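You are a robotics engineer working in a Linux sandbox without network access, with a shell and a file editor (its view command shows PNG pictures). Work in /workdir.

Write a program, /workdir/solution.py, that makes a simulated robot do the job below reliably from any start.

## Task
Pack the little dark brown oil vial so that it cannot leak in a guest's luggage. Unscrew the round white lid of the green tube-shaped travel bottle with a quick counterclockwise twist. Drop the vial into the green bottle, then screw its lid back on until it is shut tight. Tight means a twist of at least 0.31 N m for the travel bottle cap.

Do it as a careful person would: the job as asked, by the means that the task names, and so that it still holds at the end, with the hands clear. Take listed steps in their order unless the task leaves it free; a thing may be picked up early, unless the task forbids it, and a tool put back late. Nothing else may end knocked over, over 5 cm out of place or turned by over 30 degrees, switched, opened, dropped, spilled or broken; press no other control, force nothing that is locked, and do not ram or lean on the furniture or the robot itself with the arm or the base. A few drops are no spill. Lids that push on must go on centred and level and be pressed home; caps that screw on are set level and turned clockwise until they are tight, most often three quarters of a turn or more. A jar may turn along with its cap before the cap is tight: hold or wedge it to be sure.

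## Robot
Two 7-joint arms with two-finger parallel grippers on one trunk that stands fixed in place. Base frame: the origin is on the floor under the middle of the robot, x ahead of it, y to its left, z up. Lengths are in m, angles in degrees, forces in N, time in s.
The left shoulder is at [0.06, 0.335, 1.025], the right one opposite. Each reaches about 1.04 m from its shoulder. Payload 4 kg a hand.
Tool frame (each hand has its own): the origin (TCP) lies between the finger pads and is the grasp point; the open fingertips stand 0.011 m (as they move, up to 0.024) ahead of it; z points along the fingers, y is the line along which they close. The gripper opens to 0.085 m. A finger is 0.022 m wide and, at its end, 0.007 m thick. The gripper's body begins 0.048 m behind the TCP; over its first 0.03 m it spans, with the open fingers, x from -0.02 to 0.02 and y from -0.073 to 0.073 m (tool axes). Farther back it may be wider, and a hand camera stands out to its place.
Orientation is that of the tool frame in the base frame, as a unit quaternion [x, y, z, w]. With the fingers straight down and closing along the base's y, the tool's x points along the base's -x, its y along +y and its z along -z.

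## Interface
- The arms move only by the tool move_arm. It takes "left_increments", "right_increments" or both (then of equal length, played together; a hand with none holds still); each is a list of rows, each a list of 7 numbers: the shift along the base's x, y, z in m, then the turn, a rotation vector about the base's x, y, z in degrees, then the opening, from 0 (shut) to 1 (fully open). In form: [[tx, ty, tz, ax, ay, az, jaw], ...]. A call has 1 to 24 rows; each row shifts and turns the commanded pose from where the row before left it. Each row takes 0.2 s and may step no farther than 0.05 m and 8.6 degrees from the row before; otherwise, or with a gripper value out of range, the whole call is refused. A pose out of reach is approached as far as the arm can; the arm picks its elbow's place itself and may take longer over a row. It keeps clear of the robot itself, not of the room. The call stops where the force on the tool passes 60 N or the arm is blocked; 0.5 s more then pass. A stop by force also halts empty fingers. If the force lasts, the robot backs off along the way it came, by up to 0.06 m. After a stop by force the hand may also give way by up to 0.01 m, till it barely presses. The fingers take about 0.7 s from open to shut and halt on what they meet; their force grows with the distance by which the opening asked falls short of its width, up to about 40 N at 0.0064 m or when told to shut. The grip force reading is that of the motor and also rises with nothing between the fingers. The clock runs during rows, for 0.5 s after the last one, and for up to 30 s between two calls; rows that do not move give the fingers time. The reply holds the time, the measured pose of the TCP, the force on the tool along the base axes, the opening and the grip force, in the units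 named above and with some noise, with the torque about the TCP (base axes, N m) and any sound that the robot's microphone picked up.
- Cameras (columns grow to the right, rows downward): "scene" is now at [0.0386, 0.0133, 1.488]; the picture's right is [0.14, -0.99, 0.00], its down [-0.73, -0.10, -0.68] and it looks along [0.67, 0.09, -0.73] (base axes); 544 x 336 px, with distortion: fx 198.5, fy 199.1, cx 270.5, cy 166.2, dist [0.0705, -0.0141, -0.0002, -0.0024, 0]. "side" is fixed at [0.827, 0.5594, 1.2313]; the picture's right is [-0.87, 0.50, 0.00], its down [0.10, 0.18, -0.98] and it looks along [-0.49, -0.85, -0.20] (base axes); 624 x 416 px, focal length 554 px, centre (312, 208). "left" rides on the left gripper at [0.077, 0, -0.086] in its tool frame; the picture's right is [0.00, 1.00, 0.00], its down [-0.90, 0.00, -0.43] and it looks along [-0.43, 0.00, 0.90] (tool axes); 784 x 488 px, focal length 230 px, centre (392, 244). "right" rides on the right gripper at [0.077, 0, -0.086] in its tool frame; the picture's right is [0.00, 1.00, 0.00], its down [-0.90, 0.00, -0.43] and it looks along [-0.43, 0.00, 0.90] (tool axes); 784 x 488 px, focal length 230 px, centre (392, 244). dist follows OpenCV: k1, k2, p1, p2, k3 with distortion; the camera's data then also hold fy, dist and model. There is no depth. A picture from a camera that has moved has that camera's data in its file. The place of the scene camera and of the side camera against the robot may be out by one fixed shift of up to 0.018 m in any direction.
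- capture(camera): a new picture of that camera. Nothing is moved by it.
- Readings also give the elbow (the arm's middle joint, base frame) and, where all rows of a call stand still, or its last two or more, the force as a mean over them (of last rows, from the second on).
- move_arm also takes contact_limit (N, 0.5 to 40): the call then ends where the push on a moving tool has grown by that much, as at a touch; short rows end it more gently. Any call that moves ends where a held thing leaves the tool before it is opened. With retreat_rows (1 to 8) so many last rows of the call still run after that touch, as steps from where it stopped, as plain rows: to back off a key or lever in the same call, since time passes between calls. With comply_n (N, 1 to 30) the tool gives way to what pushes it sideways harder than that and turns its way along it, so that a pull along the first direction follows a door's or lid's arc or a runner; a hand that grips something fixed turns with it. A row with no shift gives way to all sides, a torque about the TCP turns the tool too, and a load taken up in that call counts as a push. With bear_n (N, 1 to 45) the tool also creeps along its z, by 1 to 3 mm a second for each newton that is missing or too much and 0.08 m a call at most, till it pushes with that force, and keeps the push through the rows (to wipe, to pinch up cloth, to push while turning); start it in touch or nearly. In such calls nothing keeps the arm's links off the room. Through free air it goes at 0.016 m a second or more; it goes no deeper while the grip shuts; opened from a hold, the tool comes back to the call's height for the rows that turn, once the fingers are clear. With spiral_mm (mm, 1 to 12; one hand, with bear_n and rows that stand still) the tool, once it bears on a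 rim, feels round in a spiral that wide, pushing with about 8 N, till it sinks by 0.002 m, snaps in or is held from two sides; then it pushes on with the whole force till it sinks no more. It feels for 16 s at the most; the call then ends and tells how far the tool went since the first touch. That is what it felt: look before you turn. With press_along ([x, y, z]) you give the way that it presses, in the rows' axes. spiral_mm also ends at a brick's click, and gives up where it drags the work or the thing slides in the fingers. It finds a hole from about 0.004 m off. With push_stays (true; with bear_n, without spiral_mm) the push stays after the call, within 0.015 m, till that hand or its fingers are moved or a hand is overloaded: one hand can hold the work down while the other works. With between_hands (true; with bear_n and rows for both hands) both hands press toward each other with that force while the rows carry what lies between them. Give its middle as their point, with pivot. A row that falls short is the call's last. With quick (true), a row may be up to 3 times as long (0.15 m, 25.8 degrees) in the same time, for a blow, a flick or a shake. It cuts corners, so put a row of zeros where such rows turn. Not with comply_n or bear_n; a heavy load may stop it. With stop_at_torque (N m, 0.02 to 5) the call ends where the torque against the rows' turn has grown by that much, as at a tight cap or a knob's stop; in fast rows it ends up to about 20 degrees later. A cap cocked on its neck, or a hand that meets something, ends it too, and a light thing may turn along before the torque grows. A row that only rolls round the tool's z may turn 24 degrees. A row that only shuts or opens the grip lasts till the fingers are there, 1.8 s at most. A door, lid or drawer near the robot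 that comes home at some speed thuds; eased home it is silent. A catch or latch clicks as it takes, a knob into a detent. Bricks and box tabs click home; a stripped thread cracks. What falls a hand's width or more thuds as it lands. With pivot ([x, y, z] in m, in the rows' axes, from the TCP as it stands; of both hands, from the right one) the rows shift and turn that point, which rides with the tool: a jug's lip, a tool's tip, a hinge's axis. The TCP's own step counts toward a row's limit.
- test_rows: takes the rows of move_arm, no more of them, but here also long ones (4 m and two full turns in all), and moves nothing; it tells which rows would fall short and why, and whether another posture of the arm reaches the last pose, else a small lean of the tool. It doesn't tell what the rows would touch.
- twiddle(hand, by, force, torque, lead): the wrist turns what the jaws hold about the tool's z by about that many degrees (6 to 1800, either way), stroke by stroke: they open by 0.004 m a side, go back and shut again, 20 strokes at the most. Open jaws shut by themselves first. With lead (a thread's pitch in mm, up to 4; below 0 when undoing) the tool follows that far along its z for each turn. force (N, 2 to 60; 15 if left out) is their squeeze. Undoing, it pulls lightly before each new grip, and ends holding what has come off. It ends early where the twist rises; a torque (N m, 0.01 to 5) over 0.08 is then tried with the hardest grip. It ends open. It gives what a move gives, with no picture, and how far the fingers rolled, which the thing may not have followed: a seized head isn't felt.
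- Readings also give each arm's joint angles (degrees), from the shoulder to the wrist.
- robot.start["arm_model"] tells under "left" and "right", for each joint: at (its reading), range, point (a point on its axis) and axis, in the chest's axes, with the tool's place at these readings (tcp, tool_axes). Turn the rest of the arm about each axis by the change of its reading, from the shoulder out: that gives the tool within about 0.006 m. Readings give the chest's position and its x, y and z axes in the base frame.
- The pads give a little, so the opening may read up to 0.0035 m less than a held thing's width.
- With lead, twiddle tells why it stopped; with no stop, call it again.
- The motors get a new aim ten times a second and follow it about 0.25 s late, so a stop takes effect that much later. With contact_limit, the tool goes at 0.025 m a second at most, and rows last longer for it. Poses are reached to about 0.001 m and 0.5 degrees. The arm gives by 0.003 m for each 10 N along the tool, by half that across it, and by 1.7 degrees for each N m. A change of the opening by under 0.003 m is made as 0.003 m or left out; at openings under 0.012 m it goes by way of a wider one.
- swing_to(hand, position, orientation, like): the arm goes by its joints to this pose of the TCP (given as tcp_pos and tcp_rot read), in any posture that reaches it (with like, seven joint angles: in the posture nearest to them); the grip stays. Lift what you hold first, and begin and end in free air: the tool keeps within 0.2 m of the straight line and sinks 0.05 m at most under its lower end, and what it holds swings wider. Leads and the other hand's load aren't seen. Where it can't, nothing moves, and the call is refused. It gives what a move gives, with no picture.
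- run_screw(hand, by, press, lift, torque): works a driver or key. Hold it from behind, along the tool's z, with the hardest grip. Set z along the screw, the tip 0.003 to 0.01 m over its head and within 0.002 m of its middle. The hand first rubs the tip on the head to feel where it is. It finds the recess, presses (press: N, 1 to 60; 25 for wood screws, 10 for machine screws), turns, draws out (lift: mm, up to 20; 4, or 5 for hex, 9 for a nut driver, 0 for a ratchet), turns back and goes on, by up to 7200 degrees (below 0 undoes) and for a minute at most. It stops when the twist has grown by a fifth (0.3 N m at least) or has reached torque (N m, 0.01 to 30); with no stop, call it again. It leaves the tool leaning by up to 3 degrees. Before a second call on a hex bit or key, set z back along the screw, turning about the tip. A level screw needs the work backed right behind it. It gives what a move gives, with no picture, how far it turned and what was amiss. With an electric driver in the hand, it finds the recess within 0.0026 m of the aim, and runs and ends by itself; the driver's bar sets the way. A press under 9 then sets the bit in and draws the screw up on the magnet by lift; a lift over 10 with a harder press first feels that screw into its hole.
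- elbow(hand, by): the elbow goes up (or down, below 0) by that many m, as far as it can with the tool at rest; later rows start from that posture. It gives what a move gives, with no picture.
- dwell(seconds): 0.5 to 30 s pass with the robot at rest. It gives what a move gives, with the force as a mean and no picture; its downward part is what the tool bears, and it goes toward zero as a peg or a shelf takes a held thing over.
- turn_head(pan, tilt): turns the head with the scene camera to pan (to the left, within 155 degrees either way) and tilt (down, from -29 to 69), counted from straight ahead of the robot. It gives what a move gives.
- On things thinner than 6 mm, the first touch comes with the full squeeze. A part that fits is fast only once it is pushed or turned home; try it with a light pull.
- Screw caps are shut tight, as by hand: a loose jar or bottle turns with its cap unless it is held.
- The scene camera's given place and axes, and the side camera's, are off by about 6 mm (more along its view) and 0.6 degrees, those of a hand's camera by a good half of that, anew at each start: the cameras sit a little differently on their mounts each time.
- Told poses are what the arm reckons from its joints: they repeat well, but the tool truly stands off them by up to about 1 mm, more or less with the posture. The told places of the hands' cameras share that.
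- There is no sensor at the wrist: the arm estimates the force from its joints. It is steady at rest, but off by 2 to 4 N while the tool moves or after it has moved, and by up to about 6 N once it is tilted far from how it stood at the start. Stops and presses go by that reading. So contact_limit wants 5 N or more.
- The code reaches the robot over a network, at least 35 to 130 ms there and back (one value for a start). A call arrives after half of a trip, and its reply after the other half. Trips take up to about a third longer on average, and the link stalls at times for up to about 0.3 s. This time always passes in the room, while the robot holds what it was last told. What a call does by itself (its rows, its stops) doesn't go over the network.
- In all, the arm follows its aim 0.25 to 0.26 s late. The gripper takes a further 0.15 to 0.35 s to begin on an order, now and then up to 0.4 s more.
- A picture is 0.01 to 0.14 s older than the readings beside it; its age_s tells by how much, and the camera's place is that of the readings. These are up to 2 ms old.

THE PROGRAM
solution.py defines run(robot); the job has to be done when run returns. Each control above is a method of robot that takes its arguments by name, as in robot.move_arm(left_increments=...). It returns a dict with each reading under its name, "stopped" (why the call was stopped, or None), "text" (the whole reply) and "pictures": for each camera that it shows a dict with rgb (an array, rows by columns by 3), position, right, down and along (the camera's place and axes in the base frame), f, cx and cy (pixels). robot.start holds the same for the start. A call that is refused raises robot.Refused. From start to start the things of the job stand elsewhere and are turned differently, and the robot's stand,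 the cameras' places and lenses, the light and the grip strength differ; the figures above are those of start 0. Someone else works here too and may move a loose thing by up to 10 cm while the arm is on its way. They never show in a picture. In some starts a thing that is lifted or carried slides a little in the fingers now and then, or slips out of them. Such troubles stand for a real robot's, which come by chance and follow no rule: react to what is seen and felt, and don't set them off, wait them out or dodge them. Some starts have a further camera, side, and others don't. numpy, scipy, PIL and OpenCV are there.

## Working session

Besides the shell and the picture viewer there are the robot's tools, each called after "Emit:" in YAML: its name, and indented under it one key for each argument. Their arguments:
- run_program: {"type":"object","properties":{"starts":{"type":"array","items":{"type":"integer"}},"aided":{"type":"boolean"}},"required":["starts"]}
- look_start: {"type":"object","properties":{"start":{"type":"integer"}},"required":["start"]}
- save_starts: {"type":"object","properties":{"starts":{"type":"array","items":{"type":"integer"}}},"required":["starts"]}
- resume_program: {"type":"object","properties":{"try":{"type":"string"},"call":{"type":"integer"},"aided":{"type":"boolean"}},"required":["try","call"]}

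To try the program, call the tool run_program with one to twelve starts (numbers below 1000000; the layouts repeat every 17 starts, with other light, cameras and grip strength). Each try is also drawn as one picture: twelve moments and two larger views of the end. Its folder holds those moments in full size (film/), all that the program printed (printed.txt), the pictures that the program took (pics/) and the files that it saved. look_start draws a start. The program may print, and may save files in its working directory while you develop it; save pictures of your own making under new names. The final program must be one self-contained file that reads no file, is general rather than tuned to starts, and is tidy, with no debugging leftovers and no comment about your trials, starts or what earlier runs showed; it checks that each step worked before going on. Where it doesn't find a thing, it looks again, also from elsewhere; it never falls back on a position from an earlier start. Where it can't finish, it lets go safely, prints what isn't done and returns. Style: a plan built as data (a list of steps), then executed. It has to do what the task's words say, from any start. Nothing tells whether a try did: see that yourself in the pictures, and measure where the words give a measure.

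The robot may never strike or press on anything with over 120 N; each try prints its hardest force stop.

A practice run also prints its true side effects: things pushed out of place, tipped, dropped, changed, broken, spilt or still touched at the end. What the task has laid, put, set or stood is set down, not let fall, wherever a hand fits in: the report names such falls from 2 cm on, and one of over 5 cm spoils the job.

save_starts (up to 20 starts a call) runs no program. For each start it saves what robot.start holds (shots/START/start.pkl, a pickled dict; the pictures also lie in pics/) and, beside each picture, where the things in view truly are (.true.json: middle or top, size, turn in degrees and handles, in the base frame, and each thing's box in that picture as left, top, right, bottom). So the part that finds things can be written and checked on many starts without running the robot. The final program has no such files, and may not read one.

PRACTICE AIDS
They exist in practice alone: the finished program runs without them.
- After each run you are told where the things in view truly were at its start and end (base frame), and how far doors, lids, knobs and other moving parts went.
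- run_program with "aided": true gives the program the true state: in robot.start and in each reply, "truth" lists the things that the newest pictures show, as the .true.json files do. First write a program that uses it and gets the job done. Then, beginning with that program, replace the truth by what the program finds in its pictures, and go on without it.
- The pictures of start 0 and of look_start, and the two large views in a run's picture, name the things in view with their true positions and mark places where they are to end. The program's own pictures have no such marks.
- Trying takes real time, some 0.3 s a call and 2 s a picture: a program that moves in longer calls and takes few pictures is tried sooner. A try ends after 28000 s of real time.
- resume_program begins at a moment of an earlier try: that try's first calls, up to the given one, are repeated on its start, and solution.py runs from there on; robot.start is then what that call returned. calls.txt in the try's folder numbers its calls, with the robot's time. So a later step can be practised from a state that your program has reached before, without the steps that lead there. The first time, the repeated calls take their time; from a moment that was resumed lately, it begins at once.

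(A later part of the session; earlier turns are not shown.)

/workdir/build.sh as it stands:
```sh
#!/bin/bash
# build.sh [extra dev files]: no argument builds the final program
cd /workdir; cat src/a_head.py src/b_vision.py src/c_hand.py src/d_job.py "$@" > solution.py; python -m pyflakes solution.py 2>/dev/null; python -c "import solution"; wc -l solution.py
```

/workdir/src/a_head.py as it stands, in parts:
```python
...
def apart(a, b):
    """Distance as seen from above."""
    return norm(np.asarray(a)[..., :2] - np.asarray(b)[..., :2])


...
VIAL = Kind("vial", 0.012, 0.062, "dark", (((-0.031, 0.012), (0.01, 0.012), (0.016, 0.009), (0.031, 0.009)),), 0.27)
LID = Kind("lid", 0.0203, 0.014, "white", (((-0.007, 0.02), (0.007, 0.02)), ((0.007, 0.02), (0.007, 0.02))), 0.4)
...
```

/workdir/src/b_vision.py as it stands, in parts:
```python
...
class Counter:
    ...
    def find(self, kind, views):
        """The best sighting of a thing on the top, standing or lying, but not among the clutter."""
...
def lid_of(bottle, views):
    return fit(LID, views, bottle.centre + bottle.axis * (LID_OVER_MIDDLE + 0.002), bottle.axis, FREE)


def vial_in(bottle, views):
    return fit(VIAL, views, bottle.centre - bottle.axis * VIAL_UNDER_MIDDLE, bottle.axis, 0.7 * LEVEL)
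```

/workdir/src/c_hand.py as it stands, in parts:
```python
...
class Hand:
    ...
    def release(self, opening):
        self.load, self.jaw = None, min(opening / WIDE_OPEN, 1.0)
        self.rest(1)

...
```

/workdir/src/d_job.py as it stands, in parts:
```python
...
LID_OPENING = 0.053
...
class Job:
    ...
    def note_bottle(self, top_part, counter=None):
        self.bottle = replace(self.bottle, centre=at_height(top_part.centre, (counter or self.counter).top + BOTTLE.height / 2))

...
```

```bash
cd /workdir && sed -n 1,330p src/d_job.py
```

```text
# ---------------------------------------------------------------- the job

USUAL_COUNTER_HEIGHT = 0.86
TRAVEL_HEIGHT = 0.15  # over the counter: there the fingers clear all that stands within reach
SIDING = np.array([0.6, -0.3])  # before the right shoulder, out of the left hand's way

LEFT_PARKED = Pose(np.array([0.42, 0.36, 1.06]), -50, 25)
LEFT_POSTURE = [-45, 15, 10, 126, 115, -80, -38]
RIGHT_POSTURE = [0, 10, 0, 80, 0, 75, 160]
LOOKOUTS = [Pose(np.array(place), azimuth, tilt) for place, azimuth, tilt in (
    ((0.5, -0.33, 1.15), 160, 105), ((0.5, -0.08, 1.13), 180, 105), ((0.5, 0.08, 1.13), 185, 90),
    ((0.55, -0.15, 1.15), 0, 60), ((0.55, -0.45, 1.1), 20, 60))]

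BOTTLE_TILT = 12
BOTTLE_HOLD = np.array([0.0074, 0.0, 0.0035])
BOTTLE_OPENING = 0.062
BOTTLE_LIFT = 0.014
LID_OPENING = 0.053
TIP_FROM, TIP_TO = 115, 25  # tilts of the right hand for a quarter turn of what it holds

PITCH = 0.004
TIGHTENING_TORQUE = 0.6
PROOF_TORQUE = 0.42  # the 0.31 N m asked for, and a margin for the arm's estimate


def grip_width(thing):
    """The vial is taken by its cap where it stands, all else across its full width."""
    return 0.018 if thing.kind is VIAL and not thing.lying else 2 * thing.kind.radius


def open_for(thing):
    return 2 * thing.kind.radius + 0.018


def grasp_from_above(thing, azimuth, tilt):
    """Grasp with the fingertips' lowest corner at a set height, whatever their tilt."""
    corner = -0.009 if thing.lying else {VIAL: 0.017, LID: -0.004, BOTTLE: 0.02}[thing.kind]
    dip, bite = np.radians(tilt), 0.004
    over_middle = corner + bite * np.sin(dip) + 0.011 * abs(np.cos(dip))
    pose = Pose(thing.centre, azimuth, tilt)
    return replace(pose, hold=np.array([0, 0, finger_reach(grip_width(thing)) - bite]) - over_middle * pose.axes[2])


class Job:
    def __init__(self, robot):
        readings = dict(robot.start)
        self.left, self.right = Hand(robot, "left", readings), Hand(robot, "right", readings)
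        self.calibrated = False
        self.counter = None
        self.bottle = None
        self.home = None  # where the bottle was first taken from
        self.loose = {}  # lid and vial, while they are on the counter by themselves
        self.lid_on = self.vial_in = self.seated = self.tight = self.finished = False
        self.top_measured = False
        self.screwed = 0.0

    # ------------------------------------------------------------ looking

    def park(self):
        if self.left.azimuth is None or self.right.azimuth is None:
            self.left.swing(LEFT_PARKED, LEFT_POSTURE)
            self.right.swing(LOOKOUTS[0], RIGHT_POSTURE)
        self.park_right()
        self.park_left()

    def calibrate(self):
        self.park()
        views = [self.right.look()]
        self.right.move(LOOKOUTS[1])
        self.right.mount_error = mount_error(views + [self.right.look()])
        self.left.mount_error = mount_error([self.left.look()])
        self.calibrated = True

    def survey(self):
        self.park()
        views, missing = [self.left.look()], None
        for lookout in LOOKOUTS:
            self.right.move(lookout)
            views.append(self.right.look())
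            if len(views) >= 3:
                missing = self.locate(views)
                if not missing:
                    return
        raise Trouble(f"the {missing.name} is nowhere to be seen")

    def locate(self, views):
        """Take in where bottle, lid and vial are; gives the first that is not found."""
        counter = self.counter or Counter(views, USUAL_COUNTER_HEIGHT)
        bottle = counter.find(BOTTLE, views)
        if not bottle.seen:
            return BOTTLE
        if bottle.lying:
            bottle = max((bottle, replace(bottle, axis=-bottle.axis)), key=lambda end_up: lid_of(end_up, views).score)
        lid = lid_of(bottle, views)
        self.lid_on, self.vial_in = lid.seen, vial_in(bottle, views).seen
        self.bottle, self.loose = bottle, {}
        if self.lid_on and not bottle.lying:
            self.note_bottle(lid, counter)
        for kind, with_bottle in ((LID, self.lid_on), (VIAL, self.vial_in)):
            if not with_bottle:
                self.loose[kind] = counter.find(kind, views)
                if not self.loose[kind].seen:
                    return kind
        if not (self.lid_on and self.vial_in):
            self.seated = self.tight = False
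        if not self.counter:
            counter.map_clutter([self.bottle, *self.loose.values()])
            self.counter = counter
        return None

    def note_bottle(self, top_part, counter=None):
        self.bottle = replace(self.bottle, centre=at_height(top_part.centre, (counter or self.counter).top + BOTTLE.height / 2))

    def sight_bottle(self, view):
        """Look closely at the bottle before the left hand, and go by its lid or mouth."""
        body = search(BOTTLE, [view], self.counter.places(BOTTLE.height / 2, near=self.bottle.centre))
        top_part = lid_of(body, [view]) if self.lid_on else fit(MOUTH, [view], body.centre + UP * BOTTLE.height / 2)
        expect(body.seen and top_part.seen and apart(top_part.centre, self.bottle.centre) < 0.015,
               "the bottle is no longer where it was")
        self.note_bottle(top_part)

    def sight(self, thing):
        """Look closely at a thing on the counter under the right hand."""
        views = [self.right.look()]
        if thing.lying:
            found = fit(thing.kind, views, thing.centre, thing.axis, 1.5 * LEVEL, 8 * UP)
        else:
            found = search(thing.kind, views, self.counter.places(thing.half_height, near=thing.centre))
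            found = replace(found, axis=thing.axis)
        expect(found.seen and apart(found.centre, thing.centre) < 0.015, f"the {thing.kind.name} is no longer where it was")
        return found

    def sight_lid(self):
        """Look at the lid on the bottle with both cameras; its height comes from both, its place from above."""
        views = [self.right.look(), self.left.look()]
        lid = fit(LID, views[:1], lid_of(self.bottle, views).centre, shifts=0.4 * LEVEL)
        expect(lid.seen and apart(lid.centre, self.bottle.centre) < 0.01, "the lid is not on the bottle")
        return lid

    # ------------------------------------------------------------ planning

    def obstacles(self, without):
        things = [thing for thing in (self.bottle, *self.loose.values()) if thing.kind is not without]
        points = [self.counter.clutter, *(thing.surface() for thing in things)]
        if self.left.load and without is not BOTTLE:
            centres, radii = hand_spheres(self.left.pose, self.left.opening)
            points += [centres + radii[:, None] * unit(np.array(way)) for way in product((-1, 0, 1), repeat=3)]
        return cKDTree(np.vstack(points))

    def bottle_grasp(self, azimuth):
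        return Pose(self.bottle.centre, azimuth, BOTTLE_TILT, BOTTLE_HOLD)

    def plan_hold(self):
        """The left hand's pose with the bottle where the right hand can work on it, or back home."""
        start, obstacles = self.bottle.centre, self.obstacles(without=BOTTLE)
        sites = np.vstack([start, self.counter.work_places(BOTTLE.height / 2)])
        merit = (1.5 * np.minimum(self.counter.inland(sites), 0.1) - 0.3 * apart(sites, start)
                 - 0.02 * (apart(sites, start) > 0)
                 - 6 * self.right.strain(Pose(sites + UP * (TRAVEL_HEIGHT - BOTTLE.height / 2), 0, 90)))
        if self.tight:
            sites, merit = self.home[None], np.zeros(1)
        options = []
        for azimuth in range(-85, -9, 5):
            grasp = self.bottle_grasp(azimuth)
            way_in = grasp.at(between(grasp.backed(0.11).point, start, 7))
            carry = grasp.at(between(start, sites, 7)[1:]).raised(BOTTLE_LIFT)
            there = hand_spheres(grasp.at(sites), BOTTLE_OPENING, self.bottle)
            score = (merit - 0.0004 * abs(azimuth + 50)
                     + 12 * min(room(obstacles, hand_spheres(way_in, BOTTLE_OPENING)).min(), 0.015)
                     + 8 * np.minimum(room(obstacles, hand_spheres(carry, BOTTLE_OPENING, self.bottle)).min(axis=0), 0.015)
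                     + sum(2 * np.minimum(gap_from_above(there, thing.centre), 0.075) for thing in self.loose.values())
                     - 6 * (self.left.strain(way_in).max() + self.left.strain(grasp.at(sites))))
            options.append((score.max(), grasp.at(sites[np.argmax(score)])))
        return max(options, key=lambda option: option[0])[1]

    def plan_grasp(self, thing, roll=0):
        """The right hand's best grasp of a thing on the counter, rolled about as wished."""
        obstacles, facing = self.obstacles(without=thing.kind), self.right.facing(thing.centre)
        if thing.lying:
            rolls = [nearest_angle(bearing(thing.axis) + half_turn - facing, 0) for half_turn in (0, 180)]
            choices = [(turn, tilt) for turn in rolls for tilt in (90, 65, 115) if abs(turn) <= ROLL_RANGE]
        else:
            choices = [(turn, tilt) for turn in range(-ROLL_RANGE, ROLL_RANGE + 1, 15) for tilt in (90, 65, 45)
                       if tilt == 90 or abs(turn) <= 60]

        def leeway(grasp):
            way_in = grasp.at(between(grasp.backed(0.05).raised(0.03).point, grasp.point, 5))
            return room(obstacles, hand_spheres(way_in, open_for(thing))).min()

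        def merit(grasp):
            return (10 * min(leeway(grasp), 0.015) - 6 * self.right.strain(self.aloft(grasp))
                    - 0.002 * abs(grasp.tilt - 90) - 0.0001 * abs(grasp.azimuth - facing - roll))

        grasp = max((grasp_from_above(thing, facing + turn, tilt) for turn, tilt in choices), key=merit)
        expect(not self.left.load or leeway(grasp) > 0, f"there is no room to take the {thing.kind.name}")
        return grasp

    def plan_place(self, thing, near, stances):
        """A free place near a point where the right hand has room in these poses (their points aside)."""
        places = self.counter.work_places(thing.half_height)
        obstacles = self.obstacles(without=thing.kind)
        others = cKDTree(obstacles.data[:, :2]).query(places[:, :2])[0]
        score = (2 * np.minimum(others, 0.075) + 1.5 * np.minimum(self.counter.inland(places), 0.1)
                 - 0.6 * apart(places, near)
                 + np.min([10 * np.minimum(room(obstacles, hand_spheres(pose.at(places), open_for(thing), thing)), 0.02)
                           - 6 * self.right.strain(self.aloft(pose.at(places))) for pose in stances], axis=0))
        return places[np.argmax(score)]

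    def fallen(self):
        return [thing for thing in (self.bottle, *self.loose.values()) if thing.axis[2] < 0.5]

    def crowded(self):
        """Whether something lies too close to the standing bottle for the right hand to take it."""
        return not self.bottle.lying and any(apart(thing.surface(), self.bottle.centre).min() < 0.036
                                             for thing in self.loose.values())

    def in_the_way(self):
        """Loose things that the carried bottle would hit, or that the left hand would then shut in."""
        site = self.plan_hold()
        way = site.at(between(site.at(self.bottle.centre).backed(0.11).point, self.bottle.centre, 7))
        carry = site.at(between(self.bottle.centre, site.point, 12)).raised(BOTTLE_LIFT)
        there = hand_spheres(site, BOTTLE_OPENING, self.bottle)
        return [thing for thing in self.loose.values()
                if gap_from_above(there, thing.centre) < 0.05
                or room(cKDTree(thing.surface()), hand_spheres(way, BOTTLE_OPENING)).min() < 0.006
                or room(cKDTree(thing.surface()), hand_spheres(carry, BOTTLE_OPENING, self.bottle)).min() < 0.006]

    # ------------------------------------------------------------ the left hand

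    def take_bottle(self, azimuth):
        standoff = self.bottle_grasp(azimuth).backed(0.11)
        self.left.move(standoff.raised(0.1), opening=BOTTLE_OPENING)
        self.left.move(standoff)
        self.sight_bottle(self.left.look())
        self.left.move(self.bottle_grasp(azimuth).backed(0.05))
        self.close_on_bottle(azimuth)
        if self.home is None:
            self.home = self.bottle.centre

    def close_on_bottle(self, azimuth):
        self.sight_bottle(self.left.look())
        self.left.move(self.bottle_grasp(azimuth), step=0.015)
        self.left.grip(self.bottle, 2 * BOTTLE.radius)
        self.sight_bottle(self.left.look())

    def carry_bottle(self, site):
        """Set the bottle down at the site, with the open fingers round it."""
        self.left.move(self.left.pose.raised(BOTTLE_LIFT), step=0.004)
        self.left.move(site.raised(BOTTLE_LIFT), step=0.012)
        self.bottle = replace(self.bottle, centre=site.point)
        self.left.set_down(site)
        self.left.release(BOTTLE_OPENING)

    def park_left(self):
        if self.left.load:
            standing = self.left.pose.at(at_height(self.left.pose.point, self.bottle.centre[2]))
            if self.left.pose.point[2] > standing.point[2] + 0.004:
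                self.left.feel(standing)
        if self.left.tcp[2] < LEFT_PARKED.point[2] - 0.08:
            self.left.release(BOTTLE_OPENING)
            self.left.move(self.left.pose.backed(0.08), step=0.015)
            self.left.move(self.left.pose.raised(0.1))
        if norm(self.left.tcp - LEFT_PARKED.point) > 0.01 or self.left.jaw < 1:
            self.left.move(LEFT_PARKED, opening=WIDE_OPEN)

    # ------------------------------------------------------------ the right hand

    def aloft(self, pose):
        """The pose, raised to the travelling height if it is lower."""
        return pose.raised(np.maximum(self.counter.top + TRAVEL_HEIGHT - pose.tcp[..., 2:], 0))

    def travel(self, pose, opening):
        """Bring the empty right hand to a pose, over the top of everything."""
        if apart(self.right.tcp, pose.tcp) > 0.01 or abs(self.right.azimuth - pose.azimuth) > 10:
            self.right.move(self.aloft(self.right.pose))
            self.right.move(self.aloft(pose), opening=opening)
        self.right.move(pose, opening=opening)

    def fetch(self, thing, grasp):
        """Look, close in, look again, and take hold of a thing on the counter."""
        self.travel(grasp.backed(0.05).raised(0.03), open_for(thing))
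        for back in (0.025, 0.0):
            found = self.sight(thing)
            turn = nearest_angle(bearing(found.axis) - bearing(thing.axis), 0) if thing.lying else 0
            thing, grasp = found, replace(grasp, point=found.centre, azimuth=grasp.azimuth + turn)
            self.right.move(grasp.backed(back), step=0.008)
        self.right.grip(thing, grip_width(thing))
        self.loose.pop(thing.kind, None)

    def carry(self, goal):
        """Bring the right hand's load over a goal, no higher than it takes to clear what is on the way."""
        start, obstacles = self.right.pose, self.obstacles(without=self.right.load.kind)
        lowest = max(self.counter.top + self.right.load.half_height + 0.02, goal.point[2])
        for height in np.arange(lowest, lowest + 0.12, 0.02):
            way = between(at_height(start.point, height), at_height(goal.point, height), 12)[2:]
            if min(room(obstacles, hand_spheres(pose.at(way), self.right.opening, self.right.load)).min()
                   for pose in (start, goal)) > 0.005:
                break
        height = max(height, start.point[2])
        self.right.move(start.at(at_height(start.point, height)), step=0.012)
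        self.right.move(goal.at(at_height(goal.point, height)), step=0.015)

    def put_down(self, pose, axis):
        """Set the right hand's load down under it, where it then has this axis, and leave it."""
        thing = self.right.load = replace(self.right.load, axis=axis)
        pose = pose.at(at_height(pose.point, self.counter.top + thing.half_height))
        self.right.set_down(pose)
        thing = replace(thing, centre=at_height(self.right.pose.point, pose.point[2]))
        self.right.release(open_for(thing))
        self.right.move(self.right.pose.raised(0.002).backed(0.04), step=0.01)
        if thing.kind is BOTTLE:
            self.bottle = thing
        else:
            self.loose[thing.kind] = thing
        return thing

    def put_aside(self, near):
        thing, start = self.right.load, self.right.pose
        roll = np.clip(start.azimuth - self.right.facing(start.point), -ROLL_RANGE, ROLL_RANGE)
        place = self.plan_place(thing, near, [replace(start, azimuth=self.right.facing(np.r_[near[:2], 0]) + roll)])
        goal = replace(start, point=place, azimuth=self.right.facing(place) + roll)
        self.carry(goal)
        return self.put_down(goal, Rotation.from_rotvec(UP * (goal.azimuth - start.azimuth), degrees=True).apply(thing.axis))

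    def stand_up(self, thing):
        """Lay a fallen thing where there is room, then tip it by quarter turns till its top is up."""
        azimuth = self.right.facing(np.r_[SIDING, 0]) + 75
        stances = [replace(grasp_from_above(thing, azimuth, TIP_FROM), tilt=tilt) for tilt in (TIP_FROM, 70, TIP_TO)]
        place = self.plan_place(thing, SIDING, stances)
        grasp = self.plan_grasp(thing)
```

```bash
cd /workdir && sed -n 330,700p src/d_job.py
```

```text
        grasp = self.plan_grasp(thing)
        turn = azimuth - bearing(thing.axis) if thing.lying else 0
        if apart(place, thing.centre) > 0.02 or abs(nearest_angle(turn, 0)) > 15:
            self.fetch(thing, grasp)
            thing, start = self.right.load, self.right.pose
            turn = azimuth - bearing(thing.axis) if thing.lying else 0
            goal = replace(start, point=place, azimuth=nearest_angle(start.azimuth + turn, self.right.facing(place)))
            self.carry(goal)
            thing = self.put_down(goal, heading(azimuth) if thing.lying else thing.axis)
        while thing.axis[2] < 0.5:
            self.fetch(thing, grasp_from_above(thing, nearest_angle(bearing(thing.axis), azimuth) if thing.lying else azimuth, TIP_FROM))
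            swept = np.hypot(thing.kind.radius, thing.kind.height / 2)
            lifted = self.right.pose.at(at_height(self.right.pose.point, self.counter.top + swept + 0.008))
            self.right.move(lifted, step=0.006)
            self.right.move(replace(lifted, tilt=TIP_TO))
            thing = self.put_down(self.right.pose, UP if thing.lying else heading(self.right.azimuth))

    def take_lid_on_bottle(self, roll):
        """Grip the lid on the bottle from straight above, with the hand rolled by so much."""
        lid = Thing(LID, self.bottle.centre + UP * LID_OVER_MIDDLE, UP)
        grasp = grasp_from_above(lid, self.right.facing(lid.centre) + roll, 90)
        self.travel(grasp.raised(0.032), LID_OPENING + 0.01)
        lid = self.sight_lid()
        self.note_bottle(lid)
        if not self.top_measured:
            self.adopt_height(lid)
        self.right.move(grasp.at(lid.centre).raised(0.015), step=0.008, opening=LID_OPENING)
        self.right.move(grasp.at(lid.centre), step=0.005)
        self.right.grip(lid, 2 * LID.radius)

    def adopt_height(self, shut_lid):
        """Take the counter's height from the closely seen lid, and correct all that stands on it."""
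        rise = shut_lid.centre[2] - LID_OVER_MIDDLE - self.bottle.centre[2]
        self.counter.top += rise
        self.bottle = replace(self.bottle, centre=self.bottle.centre + rise * UP)
        self.loose = {kind: replace(thing, centre=thing.centre + rise * UP) for kind, thing in self.loose.items()}
        self.top_measured = True

    def bring_over_mouth(self, azimuth):
        """Carry the right hand's load low to the bottle's side, then up and over its mouth."""
        start, load = self.right.pose, self.right.load
        over = replace(start, azimuth=azimuth, point=self.bottle.centre + UP * (BOTTLE.height / 2 + 0.015 + load.half_height))
        if apart(start.point, over.point) > 0.12:
            beside = over.point + 0.09 * unit(at_height(start.point - over.point, 0))
            self.carry(start.at(at_height(beside, start.point[2])))
        self.right.move(self.right.pose.at(at_height(self.right.pose.point, over.point[2])), step=0.015)
        self.right.move(over, step=0.015)
        return over

    def park_right(self):
        if self.right.load and not (self.lid_on and self.right.load.kind is LID):
            if apart(self.right.pose.point, self.bottle.centre) < 0.03:
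                self.right.move(self.right.pose.raised(0.03), step=0.008)
            self.put_aside(self.right.pose.point)
        if self.right.tcp[2] < LOOKOUTS[0].point[2] - 0.1:
            self.right.release(max(self.right.opening + 0.013, 0.04))
            self.right.move(self.right.pose.at(at_height(self.right.pose.point, self.right.pose.point[2] + 0.03)), step=0.01)
            self.right.move(self.aloft(self.right.pose))
            self.right.move(replace(LOOKOUTS[0], azimuth=self.right.azimuth, tilt=90))
        if norm(self.right.tcp - LOOKOUTS[0].point) > 0.01 or abs(self.right.azimuth - LOOKOUTS[0].azimuth) > 5:
            self.right.move(LOOKOUTS[0], opening=WIDE_OPEN)

    # ------------------------------------------------------------ steps

    def make_room(self):
        site = self.plan_hold()
        self.take_bottle(site.azimuth)
        self.carry_bottle(site)
        self.sight_bottle(self.left.look())
        self.park_left()

    def stand_up_fallen(self):
        for thing in self.fallen():
            self.stand_up(thing)
        self.survey()
        expect(not self.fallen(), "something is still lying over")

    def clear_the_way(self):
        for thing in self.in_the_way():
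            self.fetch(thing, self.plan_grasp(thing))
            self.put_aside(SIDING)
        self.park_right()

    def hold_bottle(self):
        site = self.plan_hold()
        stays = apart(site.point, self.bottle.centre) < 0.005
        self.take_bottle(site.azimuth)
        if not stays:
            self.carry_bottle(site)
            self.close_on_bottle(site.azimuth)
        if not self.lid_on:
            mouth = self.bottle.centre + UP * BOTTLE.height / 2
            self.travel(Pose(mouth + 0.06 * UP, self.right.facing(mouth), 90), BOTTLE_OPENING)
            self.note_bottle(fit(MOUTH, [self.left.look(), self.right.look()], mouth, shifts=0.6 * LEVEL))

    def unscrew(self):
        for _ in range(3):
            self.take_lid_on_bottle(-ROLL_RANGE)
            self.right.roll(2 * ROLL_RANGE, 15, rise=PITCH * 2 * ROLL_RANGE / 360, quick=True)
            if not self.right.feel(self.right.pose.raised(0.022), force=10):
                self.lid_on = False
                return
            self.right.release(LID_OPENING)
        raise Trouble("the lid does not come off")

    def lay_lid_aside(self):
        self.put_aside(self.bottle.centre + 0.1 * heading(self.left.azimuth - 20))

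    def drop_vial(self):
        vial = self.loose[VIAL]
        self.fetch(vial, self.plan_grasp(vial))
        over = self.bring_over_mouth(self.right.facing(self.bottle.centre))
        inside = over.raised(-0.015 - 0.046)
        if self.right.feel(inside, step=0.005) and self.right.pose.point[2] > inside.point[2] + 0.02:
            self.right.rest(3, bear_n=4, spiral_mm=6, press_along=[0, 0, -1])
            self.right.feel(inside.at(at_height(self.right.pose.point, inside.point[2])), step=0.005)
        expect(self.right.pose.point[2] < inside.point[2] + 0.02, "the vial does not go into the mouth")
        self.right.release(open_for(vial))
        self.right.move(self.right.pose.raised(0.04))
        self.vial_in = vial_in(self.bottle, [self.left.look()]).seen
        expect(self.vial_in, "the vial is not seen inside the bottle")

    def seat_lid(self):
        lid = self.loose[LID]
        grasp = self.plan_grasp(lid, ROLL_RANGE)
        self.fetch(lid, grasp)
        over = self.bring_over_mouth(self.right.facing(self.bottle.centre) + (ROLL_RANGE if grasp.tilt == 90 else 0))
        self.right.feel(over.raised(-0.013))
        self.right.rest(3, bear_n=8, spiral_mm=4, press_along=[0, 0, -1])
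        self.right.release(LID_OPENING)
        self.right.move(self.right.pose.raised(0.028), step=0.008)
        self.lid_on, self.screwed = True, 0.0
        self.seated = self.lid_rise() < 0.0065
        expect(self.seated, "the lid does not sit on the thread")

    def lid_rise(self):
        """How much higher the lid is than when shut."""
        return self.sight_lid().centre[2] - self.bottle.centre[2] - LID_OVER_MIDDLE

    def tighten(self):
        for _ in range(4):
            self.take_lid_on_bottle(ROLL_RANGE)
            start = self.right.azimuth
            for angle in (200, 96):
                if self.right.roll(-angle, 24, bear_n=6, stop_at_torque=TIGHTENING_TORQUE):
                    break
            self.right.roll(-5, 2)
            self.right.rest(3)
            self.screwed += start - self.right.azimuth
            twist = self.right.twist
            self.right.release(LID_OPENING)
            self.right.rest(3)
            twist -= self.right.twist
            self.right.move(self.right.pose.raised(0.03), step=0.008)
            if twist >= PROOF_TORQUE:
                self.seated = self.tight = self.screwed > 220 or self.lid_rise() < 0.0015
                expect(self.tight, "the lid has jammed before it is down")
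                return
        self.seated = False
        raise Trouble("the lid does not get tight")

    def put_bottle_back(self):
        self.park_right()
        if apart(self.bottle.centre, self.home) > 0.02:
            if self.left.load:
                site = self.left.pose.at(at_height(self.home, self.bottle.centre[2]))
            else:
                site = self.plan_hold()
                self.take_bottle(site.azimuth)
            self.carry_bottle(site)
        self.park_left()

    def check(self):
        self.survey()
        expect(self.tight and not self.fallen(), "the bottle does not stand shut with the vial inside")
        self.finished = True


@dataclass(frozen=True)
class Step:
    name: str
    act: Callable
    needed: Callable


PLAN = [
    Step("calibrate the hand cameras", Job.calibrate, lambda job: not job.calibrated),
    Step("find bottle, lid and vial", Job.survey, lambda job: True),
    Step("move the bottle off what lies against it", Job.make_room, Job.crowded),
    Step("stand up what has fallen", Job.stand_up_fallen, Job.fallen),
    Step("clear the way for the bottle", Job.clear_the_way, lambda job: job.loose and job.in_the_way()),
    Step("hold the bottle", Job.hold_bottle, lambda job: not job.tight),
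    Step("unscrew the lid", Job.unscrew, lambda job: job.lid_on and not job.seated),
    Step("lay the lid aside", Job.lay_lid_aside, lambda job: job.right.load),
    Step("drop the vial in", Job.drop_vial, lambda job: not job.vial_in),
    Step("set the lid on", Job.seat_lid, lambda job: not job.seated),
    Step("screw the lid tight", Job.tighten, lambda job: not job.tight),
    Step("put the bottle back", Job.put_bottle_back, lambda job: True),
    Step("check the result", Job.check, lambda job: True),
]
ATTEMPTS = 8


def run(robot):
    """Go through the plan; after a trouble, look afresh and do what is still needed."""
    job = Job(robot)
    for _ in range(ATTEMPTS):
        try:
            for step in PLAN:
                if step.needed(job):
                    step.act(job)
            print("Done: the vial is in the bottle and the lid is tight.")
            return
        except (Trouble, robot.Refused) as trouble:
            print(f"Could not {step.name}: {trouble}.")
    try:
        job.park()
    except (Trouble, robot.Refused) as trouble:
        print(f"Could not withdraw the hands: {trouble}.")
    goals = {"vial in the bottle": job.vial_in, "lid screwed back tight": job.tight, "final check": job.finished}
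    print("Not done:", ", ".join(goal for goal, met in goals.items() if not met) + ".")
```

```bash
cd /workdir && python - <<'E'
import re
p='src/d_job.py'; s=open(p).read()
old=s[s.index("        lid = lid_of(bottle, views)\n        self.lid_on, self.vial_in"):s.index("        if not (self.lid_on and self.vial_in):")]
new='''        lid, vial = lid_of(bottle, views), counter.find(VIAL, views)
        lid_on, vial_in = lid.seen, apart(vial.centre, bottle.centre) < 0.022
        if not vial.seen or vial_in and not self.opened:
            return VIAL
        if not lid_on:
            lid = counter.find(LID, views)
        if not lid.seen:
            return LID
        self.bottle, self.lid_on, self.vial_in = bottle, lid_on, vial_in
        self.loose = {thing.kind: thing for thing, with_bottle in ((lid, lid_on), (vial, vial_in)) if not with_bottle}
        if lid_on and not bottle.lying:
            self.note_bottle(lid, counter)
'''
s=s.replace(old,new)
s=s.replace("self.lid_on = self.vial_in = self.seated","self.opened = self.lid_on = self.vial_in = self.seated")
s=s.replace("""                self.lid_on = False
                return
            self.right.release(LID_OPENING)""","""                self.opened, self.lid_on = True, False
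                return
            self.right.release(LID_OPENING)""")
s=s.replace("self.vial_in = vial_in(self.bottle","self.vial_in = vial_inside(self.bottle")
open(p,'w').write(s)
p='src/b_vision.py'; s=open(p).read()
s=s.replace("def vial_in(","def vial_inside(")
open(p,'w').write(s)
E
./build.sh src/z_dev.py; cat t10.py; cat lg.sh
```

```text
1156 solution.py
from ds import *
import time,solution as S
from solution import *
def mk(d,err=np.zeros(3)):
    h=d['cam']; p,R=tool(d,h); return View(d['pic'],p,R,d['now'][h+'_opening'],err)
def get(D,tag,cam,i=0):
    L=[d for d in D if d['tag']==tag and d['cam'][0]==cam]; return L[i] if L else None
class R: start={}
J={}
for r in ALL:
    D=load(r); E={'right':mount_error([mk(get(D,t,'r')) for t in 'AB']),'left':mount_error([mk(get(D,'A','l'))])}
    V=[mk(d,E[d['cam']]) for d in (get(D,'A','l'),get(D,'A','r'),get(D,'B','r'))]; t0=time.time()
    j=Job(R); m=j.locate(V); t1=time.time(); s=j.plan_hold(); t2=time.time(); w=j.in_the_way(); v=j.loose[VIAL]; g=j.plan_grasp(v)
    print(r[9:],m,j.lid_on,j.vial_in,f"b{j.bottle.score:.2f} v{v.score:.2f} in{vial_in(j.bottle,V).score:.2f}",(j.bottle.centre-D[0]['W']['bottle']['centre'])[:2]*1000,'edge',round(j.counter.front,2),'bottle',j.bottle.centre[:2]*100,'vial',v.centre[:2]*100,'-> site',s.point[:2]*100,s.azimuth,f"reach {apart(s.point,j.right.shoulder):.3f}",'way',len(w),j.crowded(),'grasp',round(g.azimuth-j.right.facing(v.centre)),g.tilt,f'{t1-t0:.1f} {t2-t1:.1f}')
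    j.counter.views=j.counter.bare=None; J[r]=(j.counter,j.bottle,j.loose)
pickle.dump(J,open('jobs.pkl','wb'))
sed "s/grip_force=\([0-9.]*\) joint angles=\[\([^,]*\),[^,]*,\([^,]*\),[^,]*,[^,]*,\([^,]*\),/g=\1 j=\2\3\4/; s/tcp_pos=//; s/ft_force=/F/; s/ft_torque=\[[^,]*,[^,]*, \([^]]*\)\]/Tz=\1/; s/opening=/w=/; s/stop None \[\]//; s/  */ /g; s/; the commanded pose[^[]*\[\]//; s/^ *| .*stopped in row.*//; s/, /,/g; s/'//g" $1 | tr -d '\n' | sed 's/\[\([0-9]*\)\] \([a-z]* \?[-0-9]* \?t \)/\n\1 \2/g; s/ T \([a-zA-Z]*\) /\n   T \1 /g'
```

Emit:
run_program:
  starts: [34]
  aided: true

```text
start 34: the program ran to its end; ended at 258 s after 147 calls; force stops 0; side effects: none; picture: runs/013_start34/film.png
truly, at the start (base frame, m): travel bottle middle [0.667, -0.002, 0.908], turned -36.0 degrees; lavender oil vial middle [0.522, -0.149, 0.891], turned -8.0 degrees; travel bottle cap middle [0.667, -0.002, 0.953], turned -36.0 degrees; travel bottle cap middle [0.734, 0.03, 0.953], turned 90.0 degrees; travel bottle cap middle [0.734, -0.04, 0.953], turned 90.0 degrees; travel bottle middle [0.734, 0.03, 0.908], turned 90.0 degrees
truly, at the end (base frame, m): travel bottle middle [0.668, -0.002, 0.908], turned -35.0 degrees; lavender oil vial middle [0.668, -0.004, 0.895], turned 19.0 degrees; alarm test key middle [0.645, 0.387, 0.896], slid to -0.0 (shut 0.0, open 0.003); smoke alarm middle [0.66, 0.4, 0.877], turned -100.0 degrees; travel bottle cap middle [0.668, -0.002, 0.953], turned -6.0 degrees; travel bottle cap middle [0.734, -0.04, 0.953], turned 90.0 degrees; plain soap round middle [0.83, -0.27, 0.869], turned 90.0 degrees; travel bottle middle [0.734, -0.04, 0.908], turned 90.0 degrees
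truly, parts that move: alarm test key slides from 0 (shut) to 3 (open) mm: -0 at the start, -0 to -0 on the way, -0 at the end; spare cells drawer slides from 0 (shut) to 304 (open) mm: 0 at the start, 0 to 0 on the way, 0 at the end; shampoo refill pump slides from 0 (shut) to 16 (open) mm: -0 at the start, -0 to -0 on the way, -0 at the end; spare soaps drawer slides from 0 (shut) to 304 (open) mm: 0 at the start, 0 to 0 on the way, 0 at the end; cell test key slides from 0 (shut) to 3 (open) mm: -0 at the start, -0 to -0 on the way, -0 at the end
Could not check the result: the bottle does not stand shut with the vial inside.
Could not stand up what has fallen: the right hand did not get through.
Could not find bottle, lid and vial: the right hand did not get through.
Could not find bottle, lid and vial: the right hand did not get through.
Could not find bottle, lid and vial: the right hand did not get through.
Could not stand up what has fallen: the right hand did not get through.
Could not find bottle, lid and vial: the right hand did not get through.
Could not find bottle, lid and vial: the right hand did not get through.
Not done: vial in the bottle, lid screwed back tight, final check.
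```

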